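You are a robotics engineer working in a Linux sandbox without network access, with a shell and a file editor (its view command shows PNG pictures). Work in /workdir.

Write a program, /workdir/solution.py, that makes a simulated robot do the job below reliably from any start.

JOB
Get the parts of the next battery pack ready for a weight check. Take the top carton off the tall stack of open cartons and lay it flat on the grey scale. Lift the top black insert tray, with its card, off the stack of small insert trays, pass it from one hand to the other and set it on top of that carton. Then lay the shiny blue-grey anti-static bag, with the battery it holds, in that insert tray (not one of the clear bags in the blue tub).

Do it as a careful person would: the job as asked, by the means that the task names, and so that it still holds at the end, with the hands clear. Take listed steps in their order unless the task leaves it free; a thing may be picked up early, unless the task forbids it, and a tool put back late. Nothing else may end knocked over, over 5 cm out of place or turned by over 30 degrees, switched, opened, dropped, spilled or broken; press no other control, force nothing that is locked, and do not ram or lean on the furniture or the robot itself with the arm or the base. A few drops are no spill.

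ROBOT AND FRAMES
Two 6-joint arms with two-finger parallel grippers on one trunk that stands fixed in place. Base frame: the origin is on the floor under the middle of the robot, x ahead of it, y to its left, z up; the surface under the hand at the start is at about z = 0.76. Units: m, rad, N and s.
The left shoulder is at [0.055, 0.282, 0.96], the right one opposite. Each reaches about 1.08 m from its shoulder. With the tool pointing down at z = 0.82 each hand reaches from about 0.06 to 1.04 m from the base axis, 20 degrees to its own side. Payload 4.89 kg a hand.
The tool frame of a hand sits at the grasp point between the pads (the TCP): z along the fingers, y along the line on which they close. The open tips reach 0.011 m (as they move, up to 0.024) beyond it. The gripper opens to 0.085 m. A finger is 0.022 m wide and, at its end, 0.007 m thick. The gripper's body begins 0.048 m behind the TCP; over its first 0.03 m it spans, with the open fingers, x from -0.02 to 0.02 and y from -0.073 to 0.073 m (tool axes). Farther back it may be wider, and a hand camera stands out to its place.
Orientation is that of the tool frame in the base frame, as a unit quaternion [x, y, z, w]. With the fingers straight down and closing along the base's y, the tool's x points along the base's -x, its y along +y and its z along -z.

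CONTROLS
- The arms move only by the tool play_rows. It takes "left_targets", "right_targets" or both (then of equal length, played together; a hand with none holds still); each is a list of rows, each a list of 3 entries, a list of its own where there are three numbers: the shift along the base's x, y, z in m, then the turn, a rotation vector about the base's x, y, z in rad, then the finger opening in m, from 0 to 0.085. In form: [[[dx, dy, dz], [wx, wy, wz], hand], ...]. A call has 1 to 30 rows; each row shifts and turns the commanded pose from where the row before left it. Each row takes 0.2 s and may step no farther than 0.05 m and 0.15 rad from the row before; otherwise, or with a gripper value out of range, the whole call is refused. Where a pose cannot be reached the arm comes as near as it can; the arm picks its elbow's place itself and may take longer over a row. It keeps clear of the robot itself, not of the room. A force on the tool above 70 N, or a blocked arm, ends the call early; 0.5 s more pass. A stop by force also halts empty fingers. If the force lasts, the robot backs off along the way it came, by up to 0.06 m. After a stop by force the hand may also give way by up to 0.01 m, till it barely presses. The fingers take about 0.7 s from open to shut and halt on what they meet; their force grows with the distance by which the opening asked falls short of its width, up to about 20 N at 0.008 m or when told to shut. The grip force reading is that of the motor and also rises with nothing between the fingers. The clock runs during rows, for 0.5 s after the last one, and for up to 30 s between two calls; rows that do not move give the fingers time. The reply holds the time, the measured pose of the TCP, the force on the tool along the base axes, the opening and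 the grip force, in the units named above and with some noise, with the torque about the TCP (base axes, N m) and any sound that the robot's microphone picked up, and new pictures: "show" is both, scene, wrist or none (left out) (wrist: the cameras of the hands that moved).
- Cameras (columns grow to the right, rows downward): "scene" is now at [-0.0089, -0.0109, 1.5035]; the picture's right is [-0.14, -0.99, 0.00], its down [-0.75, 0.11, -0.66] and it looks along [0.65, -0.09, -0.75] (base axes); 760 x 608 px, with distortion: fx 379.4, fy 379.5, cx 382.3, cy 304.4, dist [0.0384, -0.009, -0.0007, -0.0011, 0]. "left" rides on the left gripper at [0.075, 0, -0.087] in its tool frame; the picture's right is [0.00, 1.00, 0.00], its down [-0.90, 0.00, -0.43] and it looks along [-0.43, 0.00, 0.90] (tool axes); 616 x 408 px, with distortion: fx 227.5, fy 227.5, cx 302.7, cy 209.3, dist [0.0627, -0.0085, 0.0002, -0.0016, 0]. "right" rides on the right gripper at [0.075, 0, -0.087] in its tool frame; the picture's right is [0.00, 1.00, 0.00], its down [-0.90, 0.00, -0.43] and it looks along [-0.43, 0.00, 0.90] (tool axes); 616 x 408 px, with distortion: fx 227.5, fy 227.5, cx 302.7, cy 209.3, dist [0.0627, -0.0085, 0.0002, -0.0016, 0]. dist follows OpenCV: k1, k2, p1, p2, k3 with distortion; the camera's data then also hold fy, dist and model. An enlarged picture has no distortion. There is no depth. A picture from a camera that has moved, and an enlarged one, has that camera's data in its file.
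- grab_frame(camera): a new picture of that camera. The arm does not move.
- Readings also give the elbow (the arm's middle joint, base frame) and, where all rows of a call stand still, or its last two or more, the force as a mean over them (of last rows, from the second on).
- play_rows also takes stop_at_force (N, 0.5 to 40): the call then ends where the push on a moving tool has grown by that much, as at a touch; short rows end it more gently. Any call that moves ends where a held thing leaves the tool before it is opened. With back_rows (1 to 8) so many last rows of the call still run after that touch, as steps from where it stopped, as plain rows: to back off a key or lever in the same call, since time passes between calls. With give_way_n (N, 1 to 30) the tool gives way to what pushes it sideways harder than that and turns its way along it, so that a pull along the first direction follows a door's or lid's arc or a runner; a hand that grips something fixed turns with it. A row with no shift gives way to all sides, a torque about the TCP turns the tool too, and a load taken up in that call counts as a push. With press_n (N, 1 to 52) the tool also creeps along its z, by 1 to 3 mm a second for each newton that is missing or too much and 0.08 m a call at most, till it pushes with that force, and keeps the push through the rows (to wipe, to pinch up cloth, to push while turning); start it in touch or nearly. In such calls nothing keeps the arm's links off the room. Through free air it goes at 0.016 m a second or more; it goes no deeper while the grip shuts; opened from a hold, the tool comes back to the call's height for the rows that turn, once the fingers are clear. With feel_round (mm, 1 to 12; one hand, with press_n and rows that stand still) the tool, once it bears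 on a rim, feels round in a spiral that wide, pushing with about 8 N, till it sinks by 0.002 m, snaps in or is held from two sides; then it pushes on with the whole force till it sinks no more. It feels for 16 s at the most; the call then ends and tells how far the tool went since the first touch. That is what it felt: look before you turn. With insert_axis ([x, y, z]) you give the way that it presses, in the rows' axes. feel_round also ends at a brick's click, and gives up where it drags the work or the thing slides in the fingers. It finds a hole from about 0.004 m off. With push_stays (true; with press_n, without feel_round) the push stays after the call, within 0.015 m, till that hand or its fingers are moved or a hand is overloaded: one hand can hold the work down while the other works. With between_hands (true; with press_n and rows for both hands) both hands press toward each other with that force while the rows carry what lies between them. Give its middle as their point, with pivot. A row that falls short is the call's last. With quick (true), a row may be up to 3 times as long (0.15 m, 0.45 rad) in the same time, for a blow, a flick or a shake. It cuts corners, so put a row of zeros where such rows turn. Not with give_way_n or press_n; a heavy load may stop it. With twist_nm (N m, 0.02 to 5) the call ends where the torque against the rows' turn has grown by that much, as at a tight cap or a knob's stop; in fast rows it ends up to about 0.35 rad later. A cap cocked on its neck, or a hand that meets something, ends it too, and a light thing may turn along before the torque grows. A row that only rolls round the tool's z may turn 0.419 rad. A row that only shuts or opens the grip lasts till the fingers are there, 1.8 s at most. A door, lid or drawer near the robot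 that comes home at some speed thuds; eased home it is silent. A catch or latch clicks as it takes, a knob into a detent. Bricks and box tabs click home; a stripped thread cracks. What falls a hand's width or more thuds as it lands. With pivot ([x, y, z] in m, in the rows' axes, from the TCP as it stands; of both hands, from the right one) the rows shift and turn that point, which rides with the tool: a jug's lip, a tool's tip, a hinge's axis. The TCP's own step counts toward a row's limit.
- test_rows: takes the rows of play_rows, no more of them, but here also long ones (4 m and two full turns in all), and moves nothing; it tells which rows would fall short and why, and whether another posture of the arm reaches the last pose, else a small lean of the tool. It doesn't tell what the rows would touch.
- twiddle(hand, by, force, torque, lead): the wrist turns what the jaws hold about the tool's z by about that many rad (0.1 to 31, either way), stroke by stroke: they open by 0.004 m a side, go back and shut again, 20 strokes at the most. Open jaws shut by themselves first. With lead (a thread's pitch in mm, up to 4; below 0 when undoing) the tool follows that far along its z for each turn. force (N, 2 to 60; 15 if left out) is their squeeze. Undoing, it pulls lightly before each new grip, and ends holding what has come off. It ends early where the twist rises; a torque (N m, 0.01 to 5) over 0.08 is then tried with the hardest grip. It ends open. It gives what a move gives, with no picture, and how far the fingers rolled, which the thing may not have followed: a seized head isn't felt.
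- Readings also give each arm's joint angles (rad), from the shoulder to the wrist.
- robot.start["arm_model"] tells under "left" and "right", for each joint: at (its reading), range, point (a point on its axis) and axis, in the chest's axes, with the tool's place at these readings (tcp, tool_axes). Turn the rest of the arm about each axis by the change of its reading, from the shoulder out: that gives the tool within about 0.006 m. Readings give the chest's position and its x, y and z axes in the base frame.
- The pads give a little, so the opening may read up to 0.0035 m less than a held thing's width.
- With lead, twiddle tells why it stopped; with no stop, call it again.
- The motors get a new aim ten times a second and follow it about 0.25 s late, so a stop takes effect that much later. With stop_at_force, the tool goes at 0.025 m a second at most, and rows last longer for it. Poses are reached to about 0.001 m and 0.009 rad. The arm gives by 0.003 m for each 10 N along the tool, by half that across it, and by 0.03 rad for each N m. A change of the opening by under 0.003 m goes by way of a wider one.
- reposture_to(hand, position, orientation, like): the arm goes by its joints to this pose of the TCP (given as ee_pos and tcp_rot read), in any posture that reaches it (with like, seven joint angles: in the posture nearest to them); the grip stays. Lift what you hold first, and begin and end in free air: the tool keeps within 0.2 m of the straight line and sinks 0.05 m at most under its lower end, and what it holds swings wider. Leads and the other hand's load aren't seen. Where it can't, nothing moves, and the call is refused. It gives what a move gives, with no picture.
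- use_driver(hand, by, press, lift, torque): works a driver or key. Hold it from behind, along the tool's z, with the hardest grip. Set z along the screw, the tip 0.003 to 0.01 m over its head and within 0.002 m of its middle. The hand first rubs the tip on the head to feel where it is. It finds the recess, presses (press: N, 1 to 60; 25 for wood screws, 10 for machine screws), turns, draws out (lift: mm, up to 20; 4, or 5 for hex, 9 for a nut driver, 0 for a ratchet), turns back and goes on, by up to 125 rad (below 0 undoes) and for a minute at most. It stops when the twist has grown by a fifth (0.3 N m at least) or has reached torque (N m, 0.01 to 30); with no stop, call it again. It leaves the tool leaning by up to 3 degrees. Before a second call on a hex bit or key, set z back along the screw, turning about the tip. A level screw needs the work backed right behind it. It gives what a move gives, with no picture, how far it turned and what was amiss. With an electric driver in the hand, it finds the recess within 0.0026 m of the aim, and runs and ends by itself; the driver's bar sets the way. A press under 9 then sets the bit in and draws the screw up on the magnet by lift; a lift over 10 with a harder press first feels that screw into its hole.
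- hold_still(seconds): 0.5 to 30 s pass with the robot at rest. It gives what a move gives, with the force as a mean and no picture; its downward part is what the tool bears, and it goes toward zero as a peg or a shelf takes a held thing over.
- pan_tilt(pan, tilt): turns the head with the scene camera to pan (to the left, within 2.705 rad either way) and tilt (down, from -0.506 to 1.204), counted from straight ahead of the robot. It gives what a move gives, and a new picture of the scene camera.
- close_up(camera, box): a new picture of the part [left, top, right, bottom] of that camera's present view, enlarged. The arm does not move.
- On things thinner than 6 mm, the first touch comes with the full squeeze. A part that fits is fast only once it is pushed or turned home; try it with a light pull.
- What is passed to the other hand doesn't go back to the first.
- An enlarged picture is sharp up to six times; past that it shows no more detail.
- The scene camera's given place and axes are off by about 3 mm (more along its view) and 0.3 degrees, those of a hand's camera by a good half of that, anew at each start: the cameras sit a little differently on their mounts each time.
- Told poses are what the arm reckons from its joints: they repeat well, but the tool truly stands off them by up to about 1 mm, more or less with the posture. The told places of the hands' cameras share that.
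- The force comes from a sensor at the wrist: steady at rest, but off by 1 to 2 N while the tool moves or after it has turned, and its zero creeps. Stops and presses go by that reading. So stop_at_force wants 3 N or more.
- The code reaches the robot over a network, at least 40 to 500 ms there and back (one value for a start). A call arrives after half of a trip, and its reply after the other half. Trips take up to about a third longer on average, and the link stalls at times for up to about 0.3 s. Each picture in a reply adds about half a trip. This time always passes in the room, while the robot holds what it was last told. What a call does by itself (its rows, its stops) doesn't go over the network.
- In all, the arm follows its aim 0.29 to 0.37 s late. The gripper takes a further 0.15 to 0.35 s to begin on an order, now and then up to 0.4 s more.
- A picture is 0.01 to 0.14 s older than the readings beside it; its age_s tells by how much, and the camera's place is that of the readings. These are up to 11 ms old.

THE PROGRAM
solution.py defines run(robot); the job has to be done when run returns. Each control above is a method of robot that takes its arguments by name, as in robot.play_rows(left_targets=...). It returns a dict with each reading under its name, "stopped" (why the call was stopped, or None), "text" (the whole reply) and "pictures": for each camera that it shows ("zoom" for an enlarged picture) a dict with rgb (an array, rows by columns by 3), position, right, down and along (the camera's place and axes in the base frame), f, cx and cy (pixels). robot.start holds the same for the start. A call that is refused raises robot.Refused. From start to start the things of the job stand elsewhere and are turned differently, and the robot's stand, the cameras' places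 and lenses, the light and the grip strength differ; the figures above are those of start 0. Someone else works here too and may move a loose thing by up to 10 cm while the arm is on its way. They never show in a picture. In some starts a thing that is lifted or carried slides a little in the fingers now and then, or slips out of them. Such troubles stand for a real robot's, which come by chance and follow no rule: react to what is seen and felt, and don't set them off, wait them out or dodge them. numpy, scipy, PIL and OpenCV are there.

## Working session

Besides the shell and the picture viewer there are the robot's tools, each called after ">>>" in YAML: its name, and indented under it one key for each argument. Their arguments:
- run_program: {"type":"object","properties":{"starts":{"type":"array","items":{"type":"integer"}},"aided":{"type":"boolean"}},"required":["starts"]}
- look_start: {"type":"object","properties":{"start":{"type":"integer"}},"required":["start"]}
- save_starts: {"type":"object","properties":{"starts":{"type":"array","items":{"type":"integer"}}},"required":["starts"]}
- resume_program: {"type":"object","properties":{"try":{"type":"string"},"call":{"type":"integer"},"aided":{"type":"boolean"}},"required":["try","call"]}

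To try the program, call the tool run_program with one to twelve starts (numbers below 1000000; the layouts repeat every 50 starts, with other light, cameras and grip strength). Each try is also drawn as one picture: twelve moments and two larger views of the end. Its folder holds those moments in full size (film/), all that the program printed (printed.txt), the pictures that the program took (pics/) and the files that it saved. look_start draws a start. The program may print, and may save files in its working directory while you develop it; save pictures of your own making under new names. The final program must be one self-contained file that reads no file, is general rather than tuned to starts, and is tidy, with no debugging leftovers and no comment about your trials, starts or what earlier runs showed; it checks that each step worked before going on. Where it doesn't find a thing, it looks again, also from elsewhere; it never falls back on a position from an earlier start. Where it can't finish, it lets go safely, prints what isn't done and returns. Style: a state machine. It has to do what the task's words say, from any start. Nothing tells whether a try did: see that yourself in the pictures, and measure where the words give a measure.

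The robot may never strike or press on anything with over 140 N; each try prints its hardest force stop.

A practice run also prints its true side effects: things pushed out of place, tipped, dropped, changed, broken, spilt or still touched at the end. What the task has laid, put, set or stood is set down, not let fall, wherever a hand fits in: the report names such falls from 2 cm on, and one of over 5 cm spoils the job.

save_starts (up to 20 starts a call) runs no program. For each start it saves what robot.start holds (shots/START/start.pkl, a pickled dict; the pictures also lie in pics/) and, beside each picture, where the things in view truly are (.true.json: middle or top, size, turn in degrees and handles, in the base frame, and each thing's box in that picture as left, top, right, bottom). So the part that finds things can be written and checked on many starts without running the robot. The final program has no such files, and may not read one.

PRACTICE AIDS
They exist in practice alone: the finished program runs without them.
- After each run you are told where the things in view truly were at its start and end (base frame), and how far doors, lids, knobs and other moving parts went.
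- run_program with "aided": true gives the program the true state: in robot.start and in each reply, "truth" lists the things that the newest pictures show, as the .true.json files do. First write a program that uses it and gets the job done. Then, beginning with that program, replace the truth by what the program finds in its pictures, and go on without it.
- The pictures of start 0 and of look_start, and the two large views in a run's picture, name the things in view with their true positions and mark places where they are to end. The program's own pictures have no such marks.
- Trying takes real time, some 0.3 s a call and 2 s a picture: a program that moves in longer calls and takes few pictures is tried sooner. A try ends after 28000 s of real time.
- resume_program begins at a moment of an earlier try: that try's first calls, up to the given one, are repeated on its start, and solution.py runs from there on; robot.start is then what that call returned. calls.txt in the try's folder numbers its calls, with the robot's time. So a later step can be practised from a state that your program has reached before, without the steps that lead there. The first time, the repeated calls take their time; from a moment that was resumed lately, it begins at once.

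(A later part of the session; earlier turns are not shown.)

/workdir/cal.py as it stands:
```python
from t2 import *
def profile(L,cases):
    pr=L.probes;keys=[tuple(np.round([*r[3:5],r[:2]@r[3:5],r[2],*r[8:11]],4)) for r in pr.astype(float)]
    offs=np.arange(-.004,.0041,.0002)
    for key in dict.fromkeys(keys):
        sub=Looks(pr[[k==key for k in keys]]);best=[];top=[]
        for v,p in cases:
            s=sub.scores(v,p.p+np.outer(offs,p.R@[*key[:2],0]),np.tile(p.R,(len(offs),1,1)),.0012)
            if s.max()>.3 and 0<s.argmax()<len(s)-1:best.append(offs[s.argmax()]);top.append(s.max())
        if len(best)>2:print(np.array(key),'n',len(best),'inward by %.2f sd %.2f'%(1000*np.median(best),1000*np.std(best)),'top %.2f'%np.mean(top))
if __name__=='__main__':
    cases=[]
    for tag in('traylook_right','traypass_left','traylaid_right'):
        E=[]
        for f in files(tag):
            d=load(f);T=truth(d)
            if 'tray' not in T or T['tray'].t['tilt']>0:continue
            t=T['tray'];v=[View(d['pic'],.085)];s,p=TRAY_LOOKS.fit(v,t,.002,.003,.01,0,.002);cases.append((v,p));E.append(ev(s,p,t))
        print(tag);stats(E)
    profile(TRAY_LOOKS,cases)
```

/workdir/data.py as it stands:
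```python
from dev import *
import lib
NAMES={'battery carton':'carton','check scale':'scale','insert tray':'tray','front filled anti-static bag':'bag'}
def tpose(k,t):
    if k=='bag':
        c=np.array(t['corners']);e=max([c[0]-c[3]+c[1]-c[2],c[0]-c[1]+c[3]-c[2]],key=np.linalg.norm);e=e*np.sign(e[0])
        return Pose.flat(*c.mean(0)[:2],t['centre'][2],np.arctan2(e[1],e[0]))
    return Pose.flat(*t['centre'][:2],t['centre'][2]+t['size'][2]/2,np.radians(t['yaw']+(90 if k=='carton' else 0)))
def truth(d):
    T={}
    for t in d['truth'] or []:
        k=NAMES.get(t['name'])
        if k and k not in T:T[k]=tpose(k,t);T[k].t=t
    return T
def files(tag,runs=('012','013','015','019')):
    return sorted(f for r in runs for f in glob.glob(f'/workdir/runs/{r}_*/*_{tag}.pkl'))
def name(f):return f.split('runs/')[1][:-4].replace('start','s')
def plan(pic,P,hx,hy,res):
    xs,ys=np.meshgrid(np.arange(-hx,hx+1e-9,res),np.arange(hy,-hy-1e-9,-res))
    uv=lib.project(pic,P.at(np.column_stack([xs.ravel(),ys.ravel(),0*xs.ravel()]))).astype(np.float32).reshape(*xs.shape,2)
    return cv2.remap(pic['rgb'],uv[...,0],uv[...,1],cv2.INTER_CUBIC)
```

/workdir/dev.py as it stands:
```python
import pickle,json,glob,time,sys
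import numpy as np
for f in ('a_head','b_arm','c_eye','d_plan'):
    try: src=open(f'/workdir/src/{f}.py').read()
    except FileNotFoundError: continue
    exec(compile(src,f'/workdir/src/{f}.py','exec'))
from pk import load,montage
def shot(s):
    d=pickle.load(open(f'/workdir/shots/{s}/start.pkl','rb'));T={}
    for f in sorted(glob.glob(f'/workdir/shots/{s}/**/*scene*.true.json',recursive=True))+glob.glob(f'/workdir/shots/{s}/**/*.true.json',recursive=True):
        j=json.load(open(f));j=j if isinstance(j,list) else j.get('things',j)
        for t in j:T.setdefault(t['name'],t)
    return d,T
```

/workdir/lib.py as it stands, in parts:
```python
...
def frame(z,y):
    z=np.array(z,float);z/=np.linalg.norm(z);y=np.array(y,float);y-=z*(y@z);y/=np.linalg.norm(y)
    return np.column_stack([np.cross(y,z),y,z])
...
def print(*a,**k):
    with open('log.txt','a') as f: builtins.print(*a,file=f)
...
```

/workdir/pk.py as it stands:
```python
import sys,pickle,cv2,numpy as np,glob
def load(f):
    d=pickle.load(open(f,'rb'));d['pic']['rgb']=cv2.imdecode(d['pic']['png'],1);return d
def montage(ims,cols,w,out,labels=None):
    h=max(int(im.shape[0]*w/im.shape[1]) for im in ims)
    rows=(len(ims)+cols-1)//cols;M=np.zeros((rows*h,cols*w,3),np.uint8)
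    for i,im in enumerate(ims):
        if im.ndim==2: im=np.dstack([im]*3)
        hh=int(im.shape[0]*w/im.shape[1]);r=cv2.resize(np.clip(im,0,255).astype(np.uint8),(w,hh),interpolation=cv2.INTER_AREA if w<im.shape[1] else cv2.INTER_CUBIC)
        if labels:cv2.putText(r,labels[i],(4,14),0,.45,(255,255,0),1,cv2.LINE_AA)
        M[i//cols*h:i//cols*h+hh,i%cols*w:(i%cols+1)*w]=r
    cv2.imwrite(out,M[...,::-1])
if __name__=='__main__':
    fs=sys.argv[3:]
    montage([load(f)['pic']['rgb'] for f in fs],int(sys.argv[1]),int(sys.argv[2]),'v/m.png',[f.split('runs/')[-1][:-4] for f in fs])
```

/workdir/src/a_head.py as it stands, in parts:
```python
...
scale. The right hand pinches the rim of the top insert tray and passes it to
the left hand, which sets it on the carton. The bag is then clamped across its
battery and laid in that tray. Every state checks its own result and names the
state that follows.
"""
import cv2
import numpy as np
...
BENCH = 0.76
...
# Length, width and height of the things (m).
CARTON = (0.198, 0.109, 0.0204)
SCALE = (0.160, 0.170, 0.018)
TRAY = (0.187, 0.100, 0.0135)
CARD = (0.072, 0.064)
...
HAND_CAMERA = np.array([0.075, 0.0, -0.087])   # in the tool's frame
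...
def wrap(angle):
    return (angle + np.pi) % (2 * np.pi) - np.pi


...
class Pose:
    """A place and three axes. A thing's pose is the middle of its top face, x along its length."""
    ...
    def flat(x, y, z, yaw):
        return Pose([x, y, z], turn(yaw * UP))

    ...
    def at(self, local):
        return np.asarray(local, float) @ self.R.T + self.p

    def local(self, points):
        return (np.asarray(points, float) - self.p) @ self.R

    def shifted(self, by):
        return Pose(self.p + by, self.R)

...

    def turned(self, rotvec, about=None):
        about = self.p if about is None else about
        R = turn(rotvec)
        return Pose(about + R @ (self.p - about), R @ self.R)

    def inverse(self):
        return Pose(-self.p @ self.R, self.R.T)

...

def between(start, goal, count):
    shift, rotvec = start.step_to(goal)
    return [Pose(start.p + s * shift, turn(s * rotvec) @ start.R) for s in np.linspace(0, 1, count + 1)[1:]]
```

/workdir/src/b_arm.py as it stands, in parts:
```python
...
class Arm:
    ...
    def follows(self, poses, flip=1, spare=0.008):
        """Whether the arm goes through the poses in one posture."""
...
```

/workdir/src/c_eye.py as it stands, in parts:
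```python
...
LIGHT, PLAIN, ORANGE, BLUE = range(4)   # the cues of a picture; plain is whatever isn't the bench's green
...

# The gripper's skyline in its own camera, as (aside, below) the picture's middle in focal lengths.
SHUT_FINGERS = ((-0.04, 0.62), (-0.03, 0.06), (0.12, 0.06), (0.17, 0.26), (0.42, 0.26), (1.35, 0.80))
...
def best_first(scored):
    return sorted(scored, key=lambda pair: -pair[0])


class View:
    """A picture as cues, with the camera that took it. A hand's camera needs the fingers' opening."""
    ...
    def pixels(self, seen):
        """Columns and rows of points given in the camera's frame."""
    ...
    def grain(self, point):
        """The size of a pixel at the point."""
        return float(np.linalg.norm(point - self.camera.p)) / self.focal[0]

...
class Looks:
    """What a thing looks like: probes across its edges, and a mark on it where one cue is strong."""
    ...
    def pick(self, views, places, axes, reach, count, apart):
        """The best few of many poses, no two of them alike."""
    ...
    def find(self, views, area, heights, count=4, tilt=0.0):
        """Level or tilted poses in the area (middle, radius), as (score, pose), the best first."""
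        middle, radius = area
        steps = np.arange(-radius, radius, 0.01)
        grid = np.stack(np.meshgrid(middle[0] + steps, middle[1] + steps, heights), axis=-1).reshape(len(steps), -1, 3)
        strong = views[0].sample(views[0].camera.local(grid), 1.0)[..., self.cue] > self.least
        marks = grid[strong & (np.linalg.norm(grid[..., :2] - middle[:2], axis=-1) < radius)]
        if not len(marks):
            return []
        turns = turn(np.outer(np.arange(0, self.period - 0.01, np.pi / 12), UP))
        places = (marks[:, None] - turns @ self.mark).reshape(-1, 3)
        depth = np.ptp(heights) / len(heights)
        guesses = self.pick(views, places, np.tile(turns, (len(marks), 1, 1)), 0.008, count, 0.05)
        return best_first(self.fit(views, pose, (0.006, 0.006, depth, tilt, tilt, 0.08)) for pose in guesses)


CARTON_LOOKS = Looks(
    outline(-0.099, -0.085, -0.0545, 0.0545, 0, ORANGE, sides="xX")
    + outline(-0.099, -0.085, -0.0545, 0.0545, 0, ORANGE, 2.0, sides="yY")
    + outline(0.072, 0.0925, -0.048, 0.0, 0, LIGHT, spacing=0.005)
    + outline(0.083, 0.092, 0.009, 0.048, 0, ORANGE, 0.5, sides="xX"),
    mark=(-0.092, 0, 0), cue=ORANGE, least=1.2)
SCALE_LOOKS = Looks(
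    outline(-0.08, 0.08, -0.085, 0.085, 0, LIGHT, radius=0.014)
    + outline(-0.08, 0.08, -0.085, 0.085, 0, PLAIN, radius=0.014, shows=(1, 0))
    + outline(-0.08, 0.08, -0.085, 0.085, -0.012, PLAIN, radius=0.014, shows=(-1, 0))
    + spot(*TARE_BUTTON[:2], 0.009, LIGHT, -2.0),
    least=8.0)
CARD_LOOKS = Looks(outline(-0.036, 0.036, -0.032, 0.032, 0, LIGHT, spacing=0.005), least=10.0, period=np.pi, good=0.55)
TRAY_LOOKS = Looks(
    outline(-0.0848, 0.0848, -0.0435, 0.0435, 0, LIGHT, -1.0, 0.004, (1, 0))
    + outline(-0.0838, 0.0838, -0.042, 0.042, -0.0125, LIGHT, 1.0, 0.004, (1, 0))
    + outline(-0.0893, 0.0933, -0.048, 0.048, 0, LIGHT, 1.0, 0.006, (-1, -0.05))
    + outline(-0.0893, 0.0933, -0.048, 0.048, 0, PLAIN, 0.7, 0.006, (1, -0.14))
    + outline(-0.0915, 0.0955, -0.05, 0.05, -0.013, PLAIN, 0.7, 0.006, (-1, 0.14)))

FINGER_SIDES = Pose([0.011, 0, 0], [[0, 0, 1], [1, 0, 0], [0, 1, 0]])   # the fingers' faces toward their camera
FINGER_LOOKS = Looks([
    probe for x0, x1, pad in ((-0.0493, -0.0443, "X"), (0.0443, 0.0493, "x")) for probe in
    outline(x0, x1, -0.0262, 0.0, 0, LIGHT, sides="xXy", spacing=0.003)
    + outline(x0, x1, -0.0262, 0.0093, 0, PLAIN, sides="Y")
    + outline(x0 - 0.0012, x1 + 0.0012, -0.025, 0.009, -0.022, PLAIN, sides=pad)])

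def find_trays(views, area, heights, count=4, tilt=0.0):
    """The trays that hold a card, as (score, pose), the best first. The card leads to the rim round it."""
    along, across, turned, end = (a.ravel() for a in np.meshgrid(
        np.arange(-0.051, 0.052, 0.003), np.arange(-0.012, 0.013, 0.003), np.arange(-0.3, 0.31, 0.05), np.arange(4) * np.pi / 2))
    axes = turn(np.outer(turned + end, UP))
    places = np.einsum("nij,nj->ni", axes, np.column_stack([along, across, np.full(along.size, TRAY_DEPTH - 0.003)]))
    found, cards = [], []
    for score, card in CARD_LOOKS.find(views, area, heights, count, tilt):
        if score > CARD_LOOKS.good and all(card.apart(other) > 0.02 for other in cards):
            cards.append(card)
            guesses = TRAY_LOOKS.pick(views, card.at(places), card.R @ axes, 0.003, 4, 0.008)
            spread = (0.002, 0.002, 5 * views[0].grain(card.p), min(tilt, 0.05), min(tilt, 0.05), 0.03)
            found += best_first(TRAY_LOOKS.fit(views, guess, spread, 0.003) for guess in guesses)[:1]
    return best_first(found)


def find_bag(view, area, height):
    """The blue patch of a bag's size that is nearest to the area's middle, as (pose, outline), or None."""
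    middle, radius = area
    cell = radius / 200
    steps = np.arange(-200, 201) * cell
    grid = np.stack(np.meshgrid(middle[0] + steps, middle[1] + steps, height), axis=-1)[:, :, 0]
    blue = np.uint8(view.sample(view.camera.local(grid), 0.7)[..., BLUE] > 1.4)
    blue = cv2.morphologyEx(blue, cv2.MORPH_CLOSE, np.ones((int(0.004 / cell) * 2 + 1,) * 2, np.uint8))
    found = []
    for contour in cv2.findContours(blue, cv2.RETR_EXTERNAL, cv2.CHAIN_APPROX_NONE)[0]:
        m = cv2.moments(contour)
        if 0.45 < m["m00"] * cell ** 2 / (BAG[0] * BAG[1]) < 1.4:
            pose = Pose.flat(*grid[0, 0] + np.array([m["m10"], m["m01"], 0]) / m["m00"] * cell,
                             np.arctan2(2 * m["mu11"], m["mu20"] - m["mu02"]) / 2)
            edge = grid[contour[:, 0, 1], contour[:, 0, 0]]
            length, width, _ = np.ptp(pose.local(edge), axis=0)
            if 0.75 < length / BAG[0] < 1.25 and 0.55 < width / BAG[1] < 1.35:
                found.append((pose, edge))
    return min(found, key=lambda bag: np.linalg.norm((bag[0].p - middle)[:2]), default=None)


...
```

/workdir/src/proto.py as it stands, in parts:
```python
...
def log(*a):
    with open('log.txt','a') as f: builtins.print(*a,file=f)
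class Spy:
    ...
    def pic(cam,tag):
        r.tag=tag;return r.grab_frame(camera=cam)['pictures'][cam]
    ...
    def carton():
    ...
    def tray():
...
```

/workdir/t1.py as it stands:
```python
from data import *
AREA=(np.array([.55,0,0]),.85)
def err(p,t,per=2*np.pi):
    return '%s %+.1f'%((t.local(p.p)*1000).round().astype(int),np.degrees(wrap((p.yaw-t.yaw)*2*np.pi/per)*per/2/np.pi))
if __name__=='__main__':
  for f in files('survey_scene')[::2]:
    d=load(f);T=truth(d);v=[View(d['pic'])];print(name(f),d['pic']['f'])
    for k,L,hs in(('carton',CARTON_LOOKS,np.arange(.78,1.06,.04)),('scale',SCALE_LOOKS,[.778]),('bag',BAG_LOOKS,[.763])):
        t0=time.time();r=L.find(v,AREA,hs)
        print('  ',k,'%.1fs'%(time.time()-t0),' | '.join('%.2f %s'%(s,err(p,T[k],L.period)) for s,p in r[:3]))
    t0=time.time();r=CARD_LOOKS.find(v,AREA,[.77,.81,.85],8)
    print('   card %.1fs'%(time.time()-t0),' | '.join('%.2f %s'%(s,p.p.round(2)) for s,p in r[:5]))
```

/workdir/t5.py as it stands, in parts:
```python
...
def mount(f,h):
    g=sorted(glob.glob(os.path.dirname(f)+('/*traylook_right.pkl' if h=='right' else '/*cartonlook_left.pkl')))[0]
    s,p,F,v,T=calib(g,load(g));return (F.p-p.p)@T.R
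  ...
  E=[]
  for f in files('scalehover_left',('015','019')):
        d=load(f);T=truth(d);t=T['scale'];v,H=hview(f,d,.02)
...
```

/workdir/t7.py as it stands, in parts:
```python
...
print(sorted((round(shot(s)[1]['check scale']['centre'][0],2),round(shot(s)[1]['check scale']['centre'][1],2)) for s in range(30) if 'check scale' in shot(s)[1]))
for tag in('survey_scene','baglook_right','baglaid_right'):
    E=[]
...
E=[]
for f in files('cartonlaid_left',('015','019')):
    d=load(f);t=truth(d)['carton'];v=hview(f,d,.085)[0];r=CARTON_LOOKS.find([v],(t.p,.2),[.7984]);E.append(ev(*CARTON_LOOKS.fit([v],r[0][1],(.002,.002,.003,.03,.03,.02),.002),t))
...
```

View /workdir/start0/pics/000_scene.png

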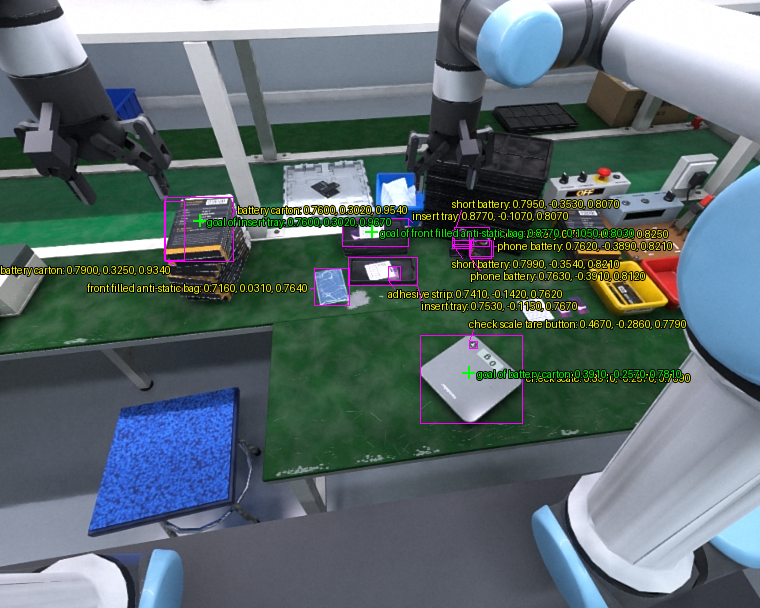

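```bash
cd /workdir && cut -c1-170 runs/019_start9/log.txt | head -150; cat t2.py t3.py | head -50; python3 pk.py 6 320 runs/019_start9/{01,05,06,09,10,12,14,15,16,17,18,19,21,22,25,26,27,28,29,30,31,33,34,35}_*.pkl
```

```text
       carton [0.76, 0.202, 0.954] -90.0 0
       scale [0.445, -0.109, 0.769] 153.0 0
       tray [0.877, -0.207, 0.807] -94.0 0
       bag [0.716, -0.069, 0.764] None None
1 3.0 l [0.3996, 0.5801, 1.1001] F [0.1, -0.7, 0.2] w 0.0851 0.0 
2 5.8 r [0.3999, -0.5801, 1.0998] F [-0.4, 0.2, 0.5] w 0.0851 0.0 
== carton
7 12.8 l [0.5984, 0.2459, 1.054] F [1.3, -2.9, 2.2] w 0.0851 0.0 
9 15.3 l [0.5986, 0.2458, 1.0531] F [1.4, -3.0, 2.1] w 0.0851 0.2 
{'stopped': None, 'text': 'every row is in reach', 'every row is in reach': ''}
seat 0 -4.0 60.0 [ 0.445 -0.109  0.798] [-0.   -0.    0.02] [[0.25, 0.16, 0.9], [0.35, 0.26, 0.99]]
12 19.1 l [0.613, 0.2805, 0.9547] F [1.7, -1.2, -0.8] w 0.0851 0.1 
14 21.5 l [0.613, 0.2803, 0.9547] F [1.7, -1.3, -0.9] w 0.0452 0.0 
15 23.5 l [0.6627, 0.2604, 0.9549] F [1.3, -1.1, -1.0] w 0.0452 0.2 
16 25.5 l [0.6626, 0.2605, 0.9548] F [1.3, -1.5, -0.7] w 0.0205 41.9 
       carton [0.76, 0.202, 0.954] -90.0 1
18 27.7 l [0.6627, 0.2607, 0.9745] F [1.1, -1.5, -1.2] w 0.0205 41.7 
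       carton [0.761, 0.202, 0.974] -90.0 1
19 30.3 l [0.5924, 0.0903, 0.9748] F [1.4, -1.4, -1.1] w 0.0205 42.2 
       carton [0.69, 0.032, 0.975] -90.0 0
{'stopped': None, 'text': 'every row is in reach', 'every row is in reach': ''}
seat 0 -4.0 60.0 [ 0.445 -0.109  0.798] [-0.   -0.    0.02] [[0.25, 0.16, 0.9], [0.35, 0.26, 0.99]]
22 34.2 l [0.3557, -0.0516, 0.894] F [1.4, -1.3, -1.1] w 0.0205 41.6 
       carton [0.448, -0.114, 0.869] -95.0 15
25 37.4 l [0.3552, -0.0521, 0.8344] F [1.0, -1.6, -0.5] w 0.0205 41.8 
       carton [0.448, -0.114, 0.809] -95.0 15
26 41.2 l [0.3586, -0.0575, 0.8327] F [1.2, -1.5, -0.9] w 0.0851 0.1 
       carton [0.447, -0.11, 0.794] -95.0 4
27 43.7 l [0.3624, -0.0655, 0.8099] F [1.2, -1.1, -0.2] w 0.0851 0.3 
       carton [0.447, -0.11, 0.788] -94.0 0
29 45.8 l [0.3464, -0.0339, 0.81] F [1.2, -1.4, -0.3] w 0.0851 0.1 
30 47.8 l [0.3468, -0.0342, 0.9099] F [1.1, -1.1, -0.5] w 0.0851 0.2 
32 51.0 l [0.4793, 0.1498, 1.0993] F [1.0, -1.5, 1.0] w 0.0851 0.0 
33 55.1 l [0.4007, 0.5804, 1.0996] F [0.3, -0.3, 0.0] w 0.0851 0.0 
35 57.6 l [0.3994, 0.5804, 1.1005] F [-0.1, -0.1, 0.1] w 0.0851 0.0 
== tray
37 62.3 r [0.8788, -0.1823, 0.9268] F [2.5, 0.1, 0.1] w 0.0851 0.2 
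39 64.5 r [0.8281, -0.2646, 0.8693] F [2.9, 0.3, 0.0] w 0.0238 0.1 
40 66.3 r [0.8277, -0.2643, 0.8346] F [2.5, -0.2, -0.3] w 0.0238 0.1 
41 69.8 r [0.8278, -0.2642, 0.8268] F [-0.2, -0.2, 0.8] w 0.0238 0.3 STOP stopped in row 14 (right hand): the force on the tool changed by as much as was asked; the comma
touch 0.8027202408987685
43 72.2 r [0.8276, -0.2641, 0.8278] F [-0.1, 0.5, -0.2] w 0.0238 0.1 
44 74.3 r [0.8276, -0.264, 0.8278] F [-0.3, 0.5, -0.3] w 0.005 39.4 
       tray [0.878, -0.207, 0.807] -94.0 0
46 76.4 r [0.8277, -0.2642, 0.8445] F [0.0, 0.3, -1.0] w 0.005 39.2 
       tray [0.878, -0.207, 0.824] -94.0 0
47 81.2 r [0.5042, -0.3098, 0.8155] F [-0.3, -0.3, 3.3] w 0.005 39.5 
       tray [0.55, -0.249, 0.799] -90.0 5
49 87.4 l [0.5348, -0.1598, 0.8857] F [-1.7, 0.9, -2.4] w 0.0851 0.0 
       carton [0.447, -0.111, 0.79] -94.0 2
       tray [0.55, -0.249, 0.798] -90.0 5
       carton [0.447, -0.11, 0.79] -94.0 1
52 89.7 l [0.5051, -0.1898, 0.845] F [-1.2, 1.3, -1.9] w 0.0851 0.1 
       carton [0.447, -0.111, 0.79] -94.0 2
55 92.7 l [0.5052, -0.1896, 0.8452] F [-1.4, 1.0, -1.7] w 0.0257 0.1 
56 94.6 l [0.5054, -0.1898, 0.8246] F [-1.3, 0.9, -2.1] w 0.0257 0.1 
57 96.6 l [0.5045, -0.1899, 0.8246] F [-3.7, 0.4, -2.1] w 0.0053 38.8 
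       carton [0.449, -0.111, 0.788] -94.0 0
       tray [0.551, -0.25, 0.798] -90.0 5
58 98.5 r [0.5039, -0.3106, 0.8136] F [0.0, 0.3, -0.1] w 0.0261 0.1 
       tray [0.552, -0.249, 0.798] -90.0 5
59 100.5 r [0.5041, -0.3104, 0.8444] F [0.3, 0.2, -0.3] w 0.0261 0.0 
60 102.3 r [0.5041, -0.3904, 0.8941] F [0.1, 0.5, -0.2] w 0.0261 0.0 
       tray [0.552, -0.25, 0.798] -90.0 5
61 107.3 r [0.3996, -0.5804, 1.0998] F [-3.0, 0.4, 0.5] w 0.0261 0.0 
       carton [0.45, -0.112, 0.788] -93.0 0
       tray [0.552, -0.249, 0.798] -90.0 5
63 111.3 l [0.3893, -0.1556, 0.8486] F [0.1, 0.2, -0.1] w 0.005 39.1 
       carton [0.448, -0.11, 0.788] -92.0 0
       tray [0.452, -0.112, 0.818] -3.0 8
65 113.4 l [0.3894, -0.1565, 0.8347] F [-1.1, -0.1, 4.4] w 0.0053 39.8 
       carton [0.449, -0.11, 0.794] -92.0 4
       tray [0.453, -0.113, 0.81] -3.0 4
67 116.2 l [0.3894, -0.1564, 0.8346] F [0.0, -0.1, 0.2] w 0.0221 0.0 
       carton [0.448, -0.109, 0.788] -92.0 0
       tray [0.452, -0.112, 0.805] -2.0 0
68 118.3 l [0.3896, -0.1559, 0.8809] F [0.0, -0.3, 0.2] w 0.0221 0.1 
69 124.3 l [0.4017, 0.5804, 1.1003] F [-0.2, -0.1, 0.2] w 0.0221 0.1 
== bag
71 128.5 r [0.4762, -0.1125, 0.9248] F [-3.2, 0.5, 0.7] w 0.0848 0.0 
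73 132.3 r [0.7422, -0.0667, 0.8567] F [-2.6, 0.5, 0.5] w 0.0848 0.0 
75 134.4 r [0.6622, -0.0752, 0.8176] F [-2.6, 0.3, 0.3] w 0.0848 0.1 
77 136.2 r [0.6623, -0.0752, 0.8067] F [-2.8, 0.5, 0.4] w 0.0502 0.2 
78 138.0 r [0.6626, -0.0749, 0.787] F [-2.7, 0.4, 0.7] w 0.0502 0.2 
       bag [0.716, -0.069, 0.763] None None
79 140.5 r [0.6625, -0.0748, 0.7822] F [-0.2, 0.1, 0.5] w 0.0502 0.2 STOP stopped in row 9 (right hand): the force on the tool changed by as much as was asked; the comman
touch 0.7612501682630339
81 145.4 r [0.6632, -0.0744, 0.7853] F [1.5, -0.2, 5.7] w 0.0017 42.1 
       bag [0.714, -0.07, 0.768] None None
83 147.7 r [0.6623, -0.0748, 0.794] F [0.1, -0.2, -0.4] w 0.0013 41.8 
       bag [0.713, -0.07, 0.77] None None
84 151.8 r [0.687, -0.0724, 0.8923] F [0.1, 0.1, -0.7] w 0.0013 42.2 
       bag [0.727, -0.076, 0.848] None None
87 156.7 r [0.4244, -0.111, 0.9396] F [0.5, -0.1, -0.6] w 0.0013 42.0 
       bag [0.464, -0.119, 0.895] None None
       bag [0.463, -0.119, 0.895] None None
90 161.6 r [0.3984, -0.1103, 0.8294] F [0.2, 0.3, 0.2] w 0.0013 41.8 
       bag [0.446, -0.117, 0.809] None None
92 163.7 r [0.3983, -0.1102, 0.8295] F [-0.1, 0.1, 0.0] w 0.0403 0.0 
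       tray [0.452, -0.113, 0.805] -2.0 0
       bag [0.448, -0.121, 0.807] None None
93 165.9 r [0.3984, -0.1104, 0.8793] F [-0.2, 0.2, -0.3] w 0.0403 0.0 
       bag [0.448, -0.12, 0.809] None None
94 167.8 r [0.4768, -0.113, 0.9252] F [-0.2, 0.0, -0.3] w 0.0851 0.1 
96 172.7 r [0.3989, -0.5801, 1.0998] F [-0.2, -0.1, -0.2] w 0.0851 0.1 
RESULT bag in tray [ -3.  -6. -48.] 1.0 [0.448, -0.12, 0.809] 0.828 [[57.0, 33.0, -8.0], [-63.0, 21.0, -6.0], [-64.0, -34.0, -7.0], [59.0, -43.0, -8.0]]
98 176.5 l [0.4015, 0.5813, 1.3027] F [-0.8, -1.9, 1.3] w 0.0221 0.1 
the hand fell short of its pose
100 181.1 r [0.3993, -0.5814, 1.3025] F [-2.9, -3.3, 2.7] w 0.0851 0.0 
the hand fell short of its pose
from t1 import *
def stats(E):
    E=np.array(E);print('   n',len(E),'mean',E.mean(0).round(2),'\n        sd',E.std(0).round(2),'\n       min',E.min(0).round(2),'\n       max',E.max(0).round(2))
np.set_printoptions(suppress=True,linewidth=160)
def ev(s,p,t,per=2*np.pi):return [s,*(t.local(p.p)*1000),np.degrees(wrap((p.yaw-t.yaw)*2*np.pi/per)*per/2/np.pi),np.degrees(p.tilt)-t.t.get('tilt',0)]
if __name__=='__main__':
  for tag,tilt in(('tray_zoom',0),('traylook_right',0),('traylook_right',.15),('traypass_left',.15),('traylaid_right',.15),('trayoncarton_zoom',0)):
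    E=[];t0=time.time()
    for f in files(tag):
        d=load(f);T=truth(d)
        if 'tray' not in T or T['tray'].t['tilt']>5:continue
        t=T['tray'];v=[View(d['pic'],None if 'zoom' in tag else .085)]
        r=find_trays(v,(t.p+[.02,-.02,0],.12),[.77,.80,.83],tilt=tilt)
        r=[x for x in r if x[1].apart(t)<.05]
        if not r:print('miss',name(f));continue
        e=ev(*r[0],t,np.pi)
        if np.abs(e[1:4]).max()>(15 if 'zoom' in tag else 5) or abs(e[5])>3:print(name(f),np.round(e,2))
        E.append(e+[abs(wrap(r[0][1].yaw-t.yaw))>1])
    print(tag,tilt,'%.1fs'%((time.time()-t0)/len(E)));stats(E)
def draw(pic,L,P,half=.12,up=3,gamma=.6):
    v=View(pic);u0,v0=v.pixels(v.camera.local(P.p));a=half/v.grain(P.p);k=330*up/(2*a)
    M=np.array([[k,0,-(u0-a)*k],[0,k,-(v0-.7*a)*k]]);im=cv2.warpAffine(pic['rgb'],M,(330*up,231*up),flags=cv2.INTER_CUBIC)
    im=(255*(im/255)**gamma).astype(np.uint8)
    if L:
      pr=L.probes;e=P.local(v.camera.p);ok=((e-pr[:,:3])*pr[:,6:9]).sum(1)>0
      u,w=v.pixels(v.camera.local(P.at(pr[ok,:3])))
      for x,y,c in zip(u,w,pr[ok,9]):cv2.circle(im,(int(round(k*x+M[0,2])),int(round(k*y+M[1,2]))),1+(up>2),[(255,0,0),(255,255,0),(0,255,255),(255,0,255)][int(c)],-1)
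    return im
from cal import *
import re,os
CAM=Pose(HAND_CAMERA,np.column_stack([[0,1,0],[-.9027,0,-.4303],[-.4303,0,.9027]]))
def toolpose(f,v):
    T=v.camera*CAM.inverse();P=np.array([eval(m) for m in re.findall(r' [lr] (\[.*?\]) F',open(os.path.dirname(f)+'/log.txt').read())])
    p=P[np.linalg.norm(P-T.p,axis=1).argmin()];return Pose(p,T.R) if np.linalg.norm(p-T.p)<.004 else T
def calib(f,d):
    v=View(d['pic']);T=toolpose(f,v);F=T*FINGER_SIDES
    s,p=FINGER_LOOKS.fit([v],F,(.002,.002,.003,0,0,0),.002);return s,p,F,v,T
if __name__=='__main__':
  cases=[]
  for tag,k,L in(('traylook_right','tray',TRAY_LOOKS),('traypass_left','tray',TRAY_LOOKS),('traylaid_right','tray',TRAY_LOOKS),('cartonlook_left','carton',CARTON_LOOKS),('baglook_right','bag',BAG_LOOKS)):
    E=[]
    for f in files(tag):
        d=load(f);T=truth(d)
        if k not in T or T[k].t.get('tilt',0)>0 or k=='bag' and T[k].t['top_z']>.771:continue
        s,p,F,v,_=calib(f,d);cases.append(([v],p))
        t=T[k];v=View(d['pic'],.085);v.camera=v.camera.shifted(F.p-p.p)
        E.append([s,*F.local(p.p)*1000]+ev(*L.fit([v],t,.002,.003*(k!='bag'),.01,0,.002),t)[:5])
    print(tag);stats(E)
  profile(FINGER_LOOKS,cases)
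```

View /workdir/v/m.png

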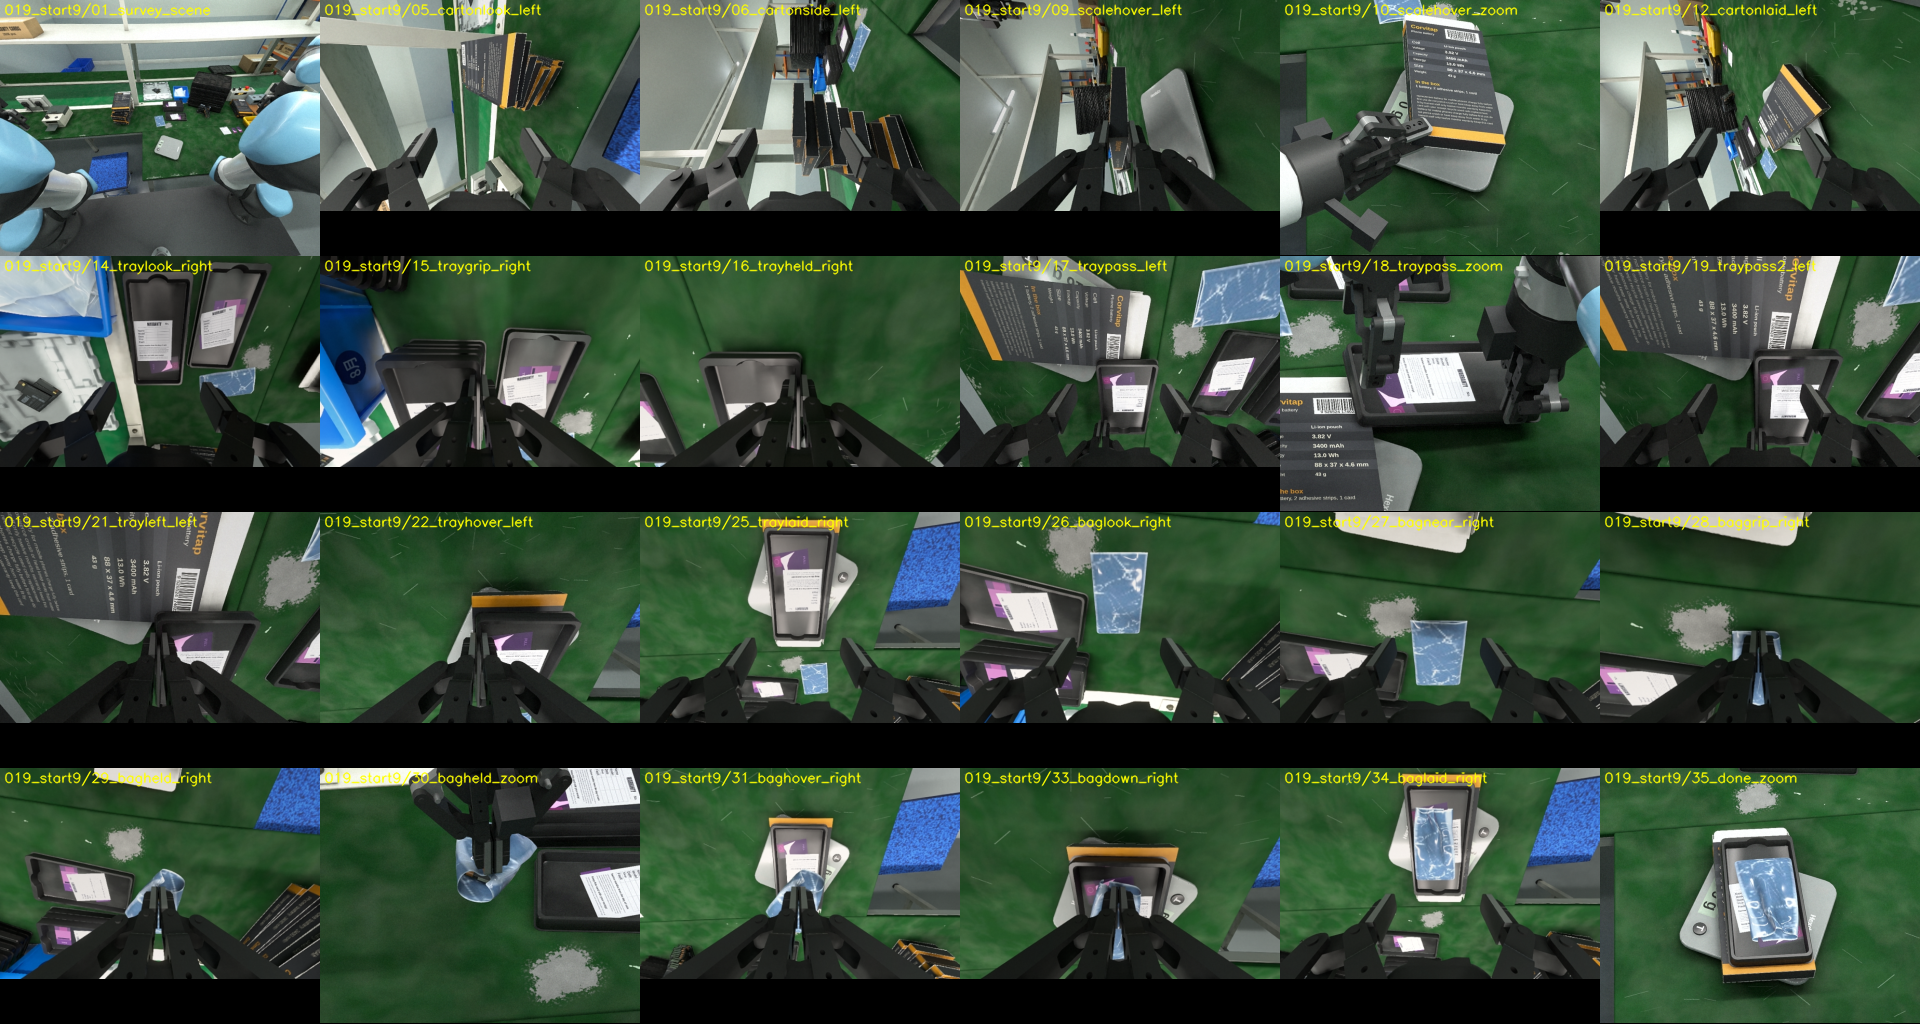

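```bash
cd /workdir && cp -r src src_v1 && python3 - <<'E'
import re
def sub(f,a,b):
    s=open(f).read();assert s.count(a)==1,(f,a,s.count(a));open(f,'w').write(s.replace(a,b))
f='src/a_head.py'
sub(f,'''the left hand, which sets it on the carton. The bag is then clamped across its
battery and laid in that tray. Every state checks its own result and names the
state that follows.
"""
import cv2''','''the left hand, which sets it on the carton. The bag is then pinched at its mouth,
away from the battery, and laid in that tray. Every state checks its own result
and names the state that follows.
"""
from collections import Counter
from dataclasses import dataclass

import cv2''')
sub(f,'''CARTON = (0.198, 0.109, 0.0204)
''','''CARTON = (0.198, 0.109, 0.0204)
FLAP = (0.036, 0.109)
''')
sub(f,'''    def turned(self, rotvec, about=None):''','''    def levelled(self):
        return Pose.flat(*self.p, self.yaw)

    def turned(self, rotvec, about=None):''')
sub(f,'''    def inverse(self):''','''    def both_ways(self, toward):
        """The pose and its half turn, first the one whose x points more toward the given direction."""
        return sorted((self, self.turned(np.pi * self.R[:, 2])), key=lambda pose: -pose.R[:, 0] @ toward)

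    def inverse(self):''')
sub(f,'''def between(start''','''def footprint(size, spacing=0.02):
    """Points spread over a thing's top face, in its own frame."""
    xs, ys = np.meshgrid(*(np.linspace(-s / 2, s / 2, int(s / spacing) + 2) for s in size[:2]))
    return np.column_stack([xs.ravel(), ys.ravel(), np.zeros(xs.size)])


def between(start''')

f='src/c_eye.py'
sub(f,'''        """Level or tilted poses in the area (middle, radius), as (score, pose), the best first."""''',
'''        """The poses in the area (middle, radius) at which such a thing shows well, the best first."""''')
sub(f,'''        return best_first(self.fit(views, pose, (0.006, 0.006, depth, tilt, tilt, 0.08)) for pose in guesses)
''','''        found, rays = [], []
        for score, pose in best_first(self.fit(views, guess, (0.006, 0.006, depth, tilt, tilt, 0.08)) for guess in guesses):
            ray = pose.at(self.mark) - views[0].camera.p
            if score > self.good and all(np.linalg.norm(np.cross(ray, other)) > 0.02 for other in rays):
                found.append(pose)
                rays.append(ray / np.linalg.norm(ray))
        return found
''')
s=open(f).read()
a=s.index('    found, cards = [], []');b=s.index('def find_bag')
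s=s[:a]+'''    found = []
    for card in CARD_LOOKS.find(views, area, CARD_HEIGHTS, 6, tilt):
        guesses = TRAY_LOOKS.pick(views, card.at(places), card.R @ axes, 0.003, 4, 0.008)
        spread = (0.002, 0.002, 5 * views[0].grain(card.p), min(tilt, 0.05), min(tilt, 0.05), 0.03)
        found += best_first(TRAY_LOOKS.fit(views, guess, spread, 0.003) for guess in guesses)[:1]
    return [pose for score, pose in best_first(found) if score > TRAY_LOOKS.good]


'''+s[b:]
open(f,'w').write(s)
sub(f,'''def find_trays(views, area, heights, count=4, tilt=0.0):
    """The trays that hold a card, as (score, pose), the best first. The card leads to the rim round it."""''',
'''def find_trays(views, area, tilt=0.0):
    """The poses of the trays that hold a card, the best first. The card leads to the rim round it."""''')
sub(f,'''# The gripper's skyline''','''CARD_HEIGHTS = BENCH + np.array([0.01, 0.04, 0.07])

# The gripper's skyline''')
sub(f,'''(m)

CARD_HEIGHTS''','''(m)
CARD_HEIGHTS''')
sub(f,'''PLAIN, 0.7, 0.006, (-1, 0.14)))''','''PLAIN, 0.7, 0.006, (-1, 0.14)),
    good=0.3)''')
sub(f,'''-0.048, 0.0, 0, LIGHT, spacing=0.005)''','''-0.048, 0.0, 0, LIGHT, 1.5, spacing=0.005)''')
E
cat > u1.py <<'E'
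from data import *
import re,os
np.set_printoptions(suppress=True,linewidth=160,precision=3)
_fit=Looks.fit
def fit(self,*a,**k):
    s,p=_fit(self,*a,**k);p.score=s;return s,p
Looks.fit=fit
def stats(E):
    E=np.array(E);print('   n',len(E),'mean',E.mean(0).round(2),'\n        sd',E.std(0).round(2),'\n       min',E.min(0).round(2),'\n       max',E.max(0).round(2))
def ev(p,t,per=2*np.pi):return [getattr(p,'score',0),*(t.local(p.p)*1000),np.degrees(wrap((p.yaw-t.yaw)*2*np.pi/per)*per/2/np.pi),np.degrees(p.tilt)-(t.t.get('tilt') or 0)]
def show(p):return '%.2f (%.3f %.3f %.3f %d t%d)'%(getattr(p,'score',0),*p.p,np.degrees(p.yaw),np.degrees(p.tilt))
CAM=Pose(HAND_CAMERA,np.column_stack([[0,1,0],[-.9027,0,-.4303],[-.4303,0,.9027]]))
def toolpose(f,v):
    T=v.camera*CAM.inverse();P=np.array([eval(m) for m in re.findall(r' [lr] (\[.*?\]) F',open(os.path.dirname(f)+'/log.txt').read())])
    p=P[np.linalg.norm(P-T.p,axis=1).argmin()];return Pose(p,T.R) if np.linalg.norm(p-T.p)<.004 else T
def mount(f,h):
    g=sorted(glob.glob(os.path.dirname(f)+('/*traylook_right.pkl' if h=='right' else '/*cartonlook_left.pkl')))[0]
    v=View(load(g)['pic']);T=toolpose(g,v);F=T*FINGER_SIDES
    s,p=FINGER_LOOKS.fit([v],F,(.002,.002,.003,0,0,0),.002);return (F.p-p.p)@T.R
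def hview(f,d,w):
    v=View(d['pic'],w);T=toolpose(f,v);v.camera=v.camera.shifted(T.R@mount(f,f.split('_')[-1][:-4]));return v,T
def draw(pic,L,P,half=.12,up=3,gamma=.6,v=None):
    v=v or View(pic);u0,v0=v.pixels(v.camera.local(P.p));a=half/v.grain(P.p);k=330*up/(2*a)
    M=np.array([[k,0,-(u0-a)*k],[0,k,-(v0-.7*a)*k]]);im=cv2.warpAffine(pic['rgb'],M,(330*up,231*up),flags=cv2.INTER_CUBIC)
    im=(255*(im/255)**gamma).astype(np.uint8)
    if L:
      pr=L.probes;e=P.local(v.camera.p);ok=((e-pr[:,:3])*pr[:,6:9]).sum(1)>0
      u,w=v.pixels(v.camera.local(P.at(pr[ok,:3])))
      for x,y,c in zip(u,w,pr[ok,9]):cv2.circle(im,(int(round(k*x+M[0,2])),int(round(k*y+M[1,2]))),1+(up>2),[(255,0,0),(255,255,0),(0,255,255),(255,0,255)][int(c)],-1)
    return im
if __name__=='__main__':
    CARTON_LOOKS.good=SCALE_LOOKS.good=.2;A=(np.array([.55,0,0]),.8)
    for f in files('survey_scene'):
        d=load(f);v=View(d['pic']);t0=time.time()
        print(name(f)[:8],' '.join(map(show,CARTON_LOOKS.find([v],A,BENCH+np.arange(.12,.33,.04),8)[:3])),'|',' '.join('%.2f'%p.score for p in SCALE_LOOKS.find([v],A,[.778],8)),'|',' '.join('%.2f@%.2f,%.3f'%(p.score,p.p[0],p.p[2]) for p in CARD_LOOKS.find([v],A,CARD_HEIGHTS,10)),'%.0fs'%(time.time()-t0))
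    for tag in('cartonlook_left','cartonlaid_left'):
        E=[]
        for f in files(tag,('013','015','019')):
            d=load(f);t=truth(d)['carton'];v=hview(f,d,.085)[0];r=CARTON_LOOKS.find([v],(t.p,.2),t.p[2]+.007+np.array([-.02,0,.02]),6);E.append(ev(r[0],t)+[r[1].score if r[1:] else 0])
        print(tag);stats(E)
    E=[]
    for f in files('scalehover_left',('015','019')):
        d=load(f);t=truth(d)['scale'];v=hview(f,d,.02)[0];r=SCALE_LOOKS.find([v],(t.p+[.03,.02,0],.15),[.778]);E.append(ev(r[0],t,np.pi/2)+[r[1].score if r[1:] else 0])
    stats(E)
E
python3 u1.py
```

```text
012_s0/0 0.63 (0.756 -0.692 0.839 -10 t0) 0.60 (0.756 0.301 0.967 0 t0) 0.39 (0.621 -0.658 1.073 -123 t0) | 0.68 0.32 0.28 0.27 | 0.84@0.54,0.792 0.81@0.85,0.830 0.79@0.72,0.794 3s
012_s16/ 0.61 (0.759 0.254 0.964 0 t0) 0.37 (0.724 -0.782 0.995 -131 t0) 0.36 (0.485 -0.448 1.111 3 t0) | 0.69 0.39 0.37 | 0.85@0.55,0.773 0.83@0.87,0.813 0.81@0.73,0.787 3s
013_s1/0 0.64 (0.759 -0.684 0.842 -10 t0) 0.61 (0.757 0.309 0.966 0 t0) 0.41 (0.634 -0.662 1.069 -121 t0) | 0.69 0.40 0.36 0.25 | 0.85@0.55,0.782 0.81@0.89,0.803 0.80@0.73,0.794 2s
013_s2/0 0.63 (0.764 -0.793 0.828 -10 t0) 0.62 (0.757 0.204 0.969 -1 t0) 0.35 (0.585 -0.594 0.995 52 t0) | 0.70 0.41 | 0.85@0.54,0.784 0.83@0.87,0.815 0.81@0.73,0.787 3s
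013_s3/0 0.61 (0.761 -0.731 0.844 -10 t0) 0.56 (0.762 0.255 0.970 -1 t0) 0.42 (0.737 -0.790 0.996 -129 t0) | 0.68 0.37 0.26 | 0.84@0.55,0.784 0.81@0.88,0.821 0.80@0.73,0.798 2s
013_s4/0 0.58 (0.755 -0.730 0.840 -11 t0) 0.52 (0.765 0.259 0.959 -1 t0) 0.44 (0.727 -0.785 0.992 -132 t0) | 0.67 0.38 | 0.83@0.54,0.793 0.81@0.86,0.824 0.79@0.71,0.805 3s
013_s5/0 0.62 (0.759 -0.734 0.841 -10 t0) 0.58 (0.760 0.257 0.966 0 t0) 0.43 (0.716 -0.773 1.008 -132 t0) | 0.71 0.34 0.34 0.30 0.30 | 0.85@0.55,0.776 0.82@0.88,0.810 0.80@0.73,0.797 4s
013_s6/0 0.58 (0.756 -0.784 0.842 -10 t0) 0.54 (0.756 0.205 0.971 -1 t0) 0.35 (0.597 -0.604 0.991 52 t0) | 0.67 0.40 | 0.84@0.55,0.784 0.80@0.87,0.822 0.78@0.71,0.810 3s
013_s7/0 0.60 (0.760 -0.730 0.833 -10 t0) 0.54 (0.755 0.258 0.965 0 t0) 0.44 (0.726 -0.779 0.991 -134 t0) | 0.67 0.39 0.38 | 0.84@0.54,0.785 0.81@0.86,0.825 0.80@0.73,0.785 3s
013_s8/0 0.62 (0.757 -0.690 0.835 -10 t0) 0.60 (0.751 0.304 0.970 0 t0) 0.37 (0.618 -0.653 1.074 -121 t0) | 0.68 0.38 0.33 0.30 | 0.84@0.54,0.789 0.81@0.86,0.822 0.79@0.72,0.796 2s
015_s10/ 0.62 (0.809 -0.737 0.838 -10 t0) 0.60 (0.808 0.256 0.971 0 t0) 0.44 (0.617 -0.657 1.084 -141 t0) | 0.67 0.38 0.37 | 0.85@0.60,0.776 0.82@0.92,0.819 0.81@0.78,0.794 2s
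015_s11/ 0.57 (0.757 0.252 0.973 -1 t0) 0.38 (0.731 -0.793 0.994 -127 t0) 0.35 (0.550 -0.567 0.999 -2 t0) | 0.70 0.38 | 0.84@0.54,0.785 0.81@0.86,0.830 0.79@0.72,0.806 3s
015_s20/ 0.57 (0.807 -0.683 0.845 -11 t0) 0.55 (0.814 0.300 0.975 0 t0) 0.43 (0.770 -0.744 0.988 -132 t0) | 0.64 0.34 0.32 0.29 | 0.81@0.60,0.785 0.80@0.90,0.843 0.78@0.77,0.809 3s
015_s22/ 0.60 (0.810 -0.683 0.825 -10 t0) 0.57 (0.817 0.317 0.954 -1 t0) 0.42 (0.757 -0.728 0.988 -137 t0) | 0.69 0.40 | 0.84@0.59,0.773 0.81@0.91,0.811 0.79@0.78,0.780 3s
015_s8/0 0.62 (0.758 -0.690 0.835 -10 t0) 0.60 (0.754 0.306 0.968 0 t0) 0.38 (0.619 -0.654 1.074 -121 t0) | 0.69 0.37 0.33 0.30 | 0.84@0.54,0.790 0.81@0.86,0.821 0.79@0.72,0.796 2s
019_s12/ 0.66 (0.764 -0.705 0.828 -10 t0) 0.62 (0.767 0.299 0.961 -1 t0) 0.37 (0.629 -0.669 1.065 -122 t0) | 0.53 0.40 0.23 | 0.86@0.55,0.775 0.83@0.87,0.813 0.81@0.74,0.784 3s
019_s13/ 0.56 (0.757 -0.683 0.839 -10 t0) 0.47 (0.681 0.267 1.031 0 t0) 0.42 (0.632 -0.659 1.067 -124 t0) | 0.67 0.32 0.28 | 0.83@0.54,0.790 0.79@0.86,0.825 0.79@0.72,0.806 3s
019_s14/ 0.58 (0.804 -0.734 0.842 -11 t0) 0.54 (0.817 0.251 0.964 0 t0) 0.38 (0.618 -0.661 1.091 -129 t0) | 0.68 0.33 0.26 0.23 | 0.83@0.59,0.789 0.80@0.90,0.835 0.78@0.75,0.818 3s
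019_s20/ 0.57 (0.808 -0.684 0.844 -11 t0) 0.55 (0.814 0.300 0.975 0 t0) 0.44 (0.770 -0.745 0.987 -133 t0) | 0.64 0.34 0.32 0.29 | 0.81@0.60,0.784 0.79@0.90,0.843 0.78@0.76,0.820 3s
019_s29/ 0.58 (0.755 0.254 0.973 -1 t0) 0.39 (0.682 0.270 1.030 7 t0) 0.37 (0.567 -0.586 0.985 1 t0) | 0.66 0.39 0.36 | 0.83@0.54,0.787 0.80@0.86,0.828 0.79@0.72,0.803 2s
019_s9/0 0.57 (0.758 -0.779 0.843 -11 t0) 0.55 (0.762 0.202 0.971 0 t0) 0.34 (0.600 -0.604 0.988 53 t0) | 0.67 0.41 | 0.83@0.54,0.797 0.79@0.89,0.810 0.79@0.72,0.804 3s
cartonlook_left
   n 18 mean [ 0.58  0.26  0.51  0.86 -0.28  0.    0.17] 
        sd [0.05 0.56 0.55 1.08 0.19 0.   0.13] 
       min [ 0.45 -0.64 -0.52 -0.84 -0.65  0.    0.  ] 
       max [0.65 1.14 1.86 3.26 0.07 0.   0.37]
cartonlaid_left
   n 17 mean [ 0.62 -0.58 -1.15  1.85 -0.28 -0.06  0.2 ] 
        sd [0.04 3.58 2.14 5.93 0.88 0.24 0.1 ] 
       min [  0.48 -14.71  -9.14  -1.35  -3.65  -1.     0.  ] 
       max [ 0.69  1.35  0.74 25.34  0.4   0.    0.32]
   n 10 mean [ 0.51 -0.37 -0.41  0.   -0.1   0.    0.  ] 
        sd [0.06 1.69 0.9  0.   0.31 0.   0.  ] 
       min [ 0.42 -3.84 -2.55  0.   -0.59  0.    0.  ] 
       max [0.59 1.93 0.83 0.   0.3  0.   0.  ]
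```

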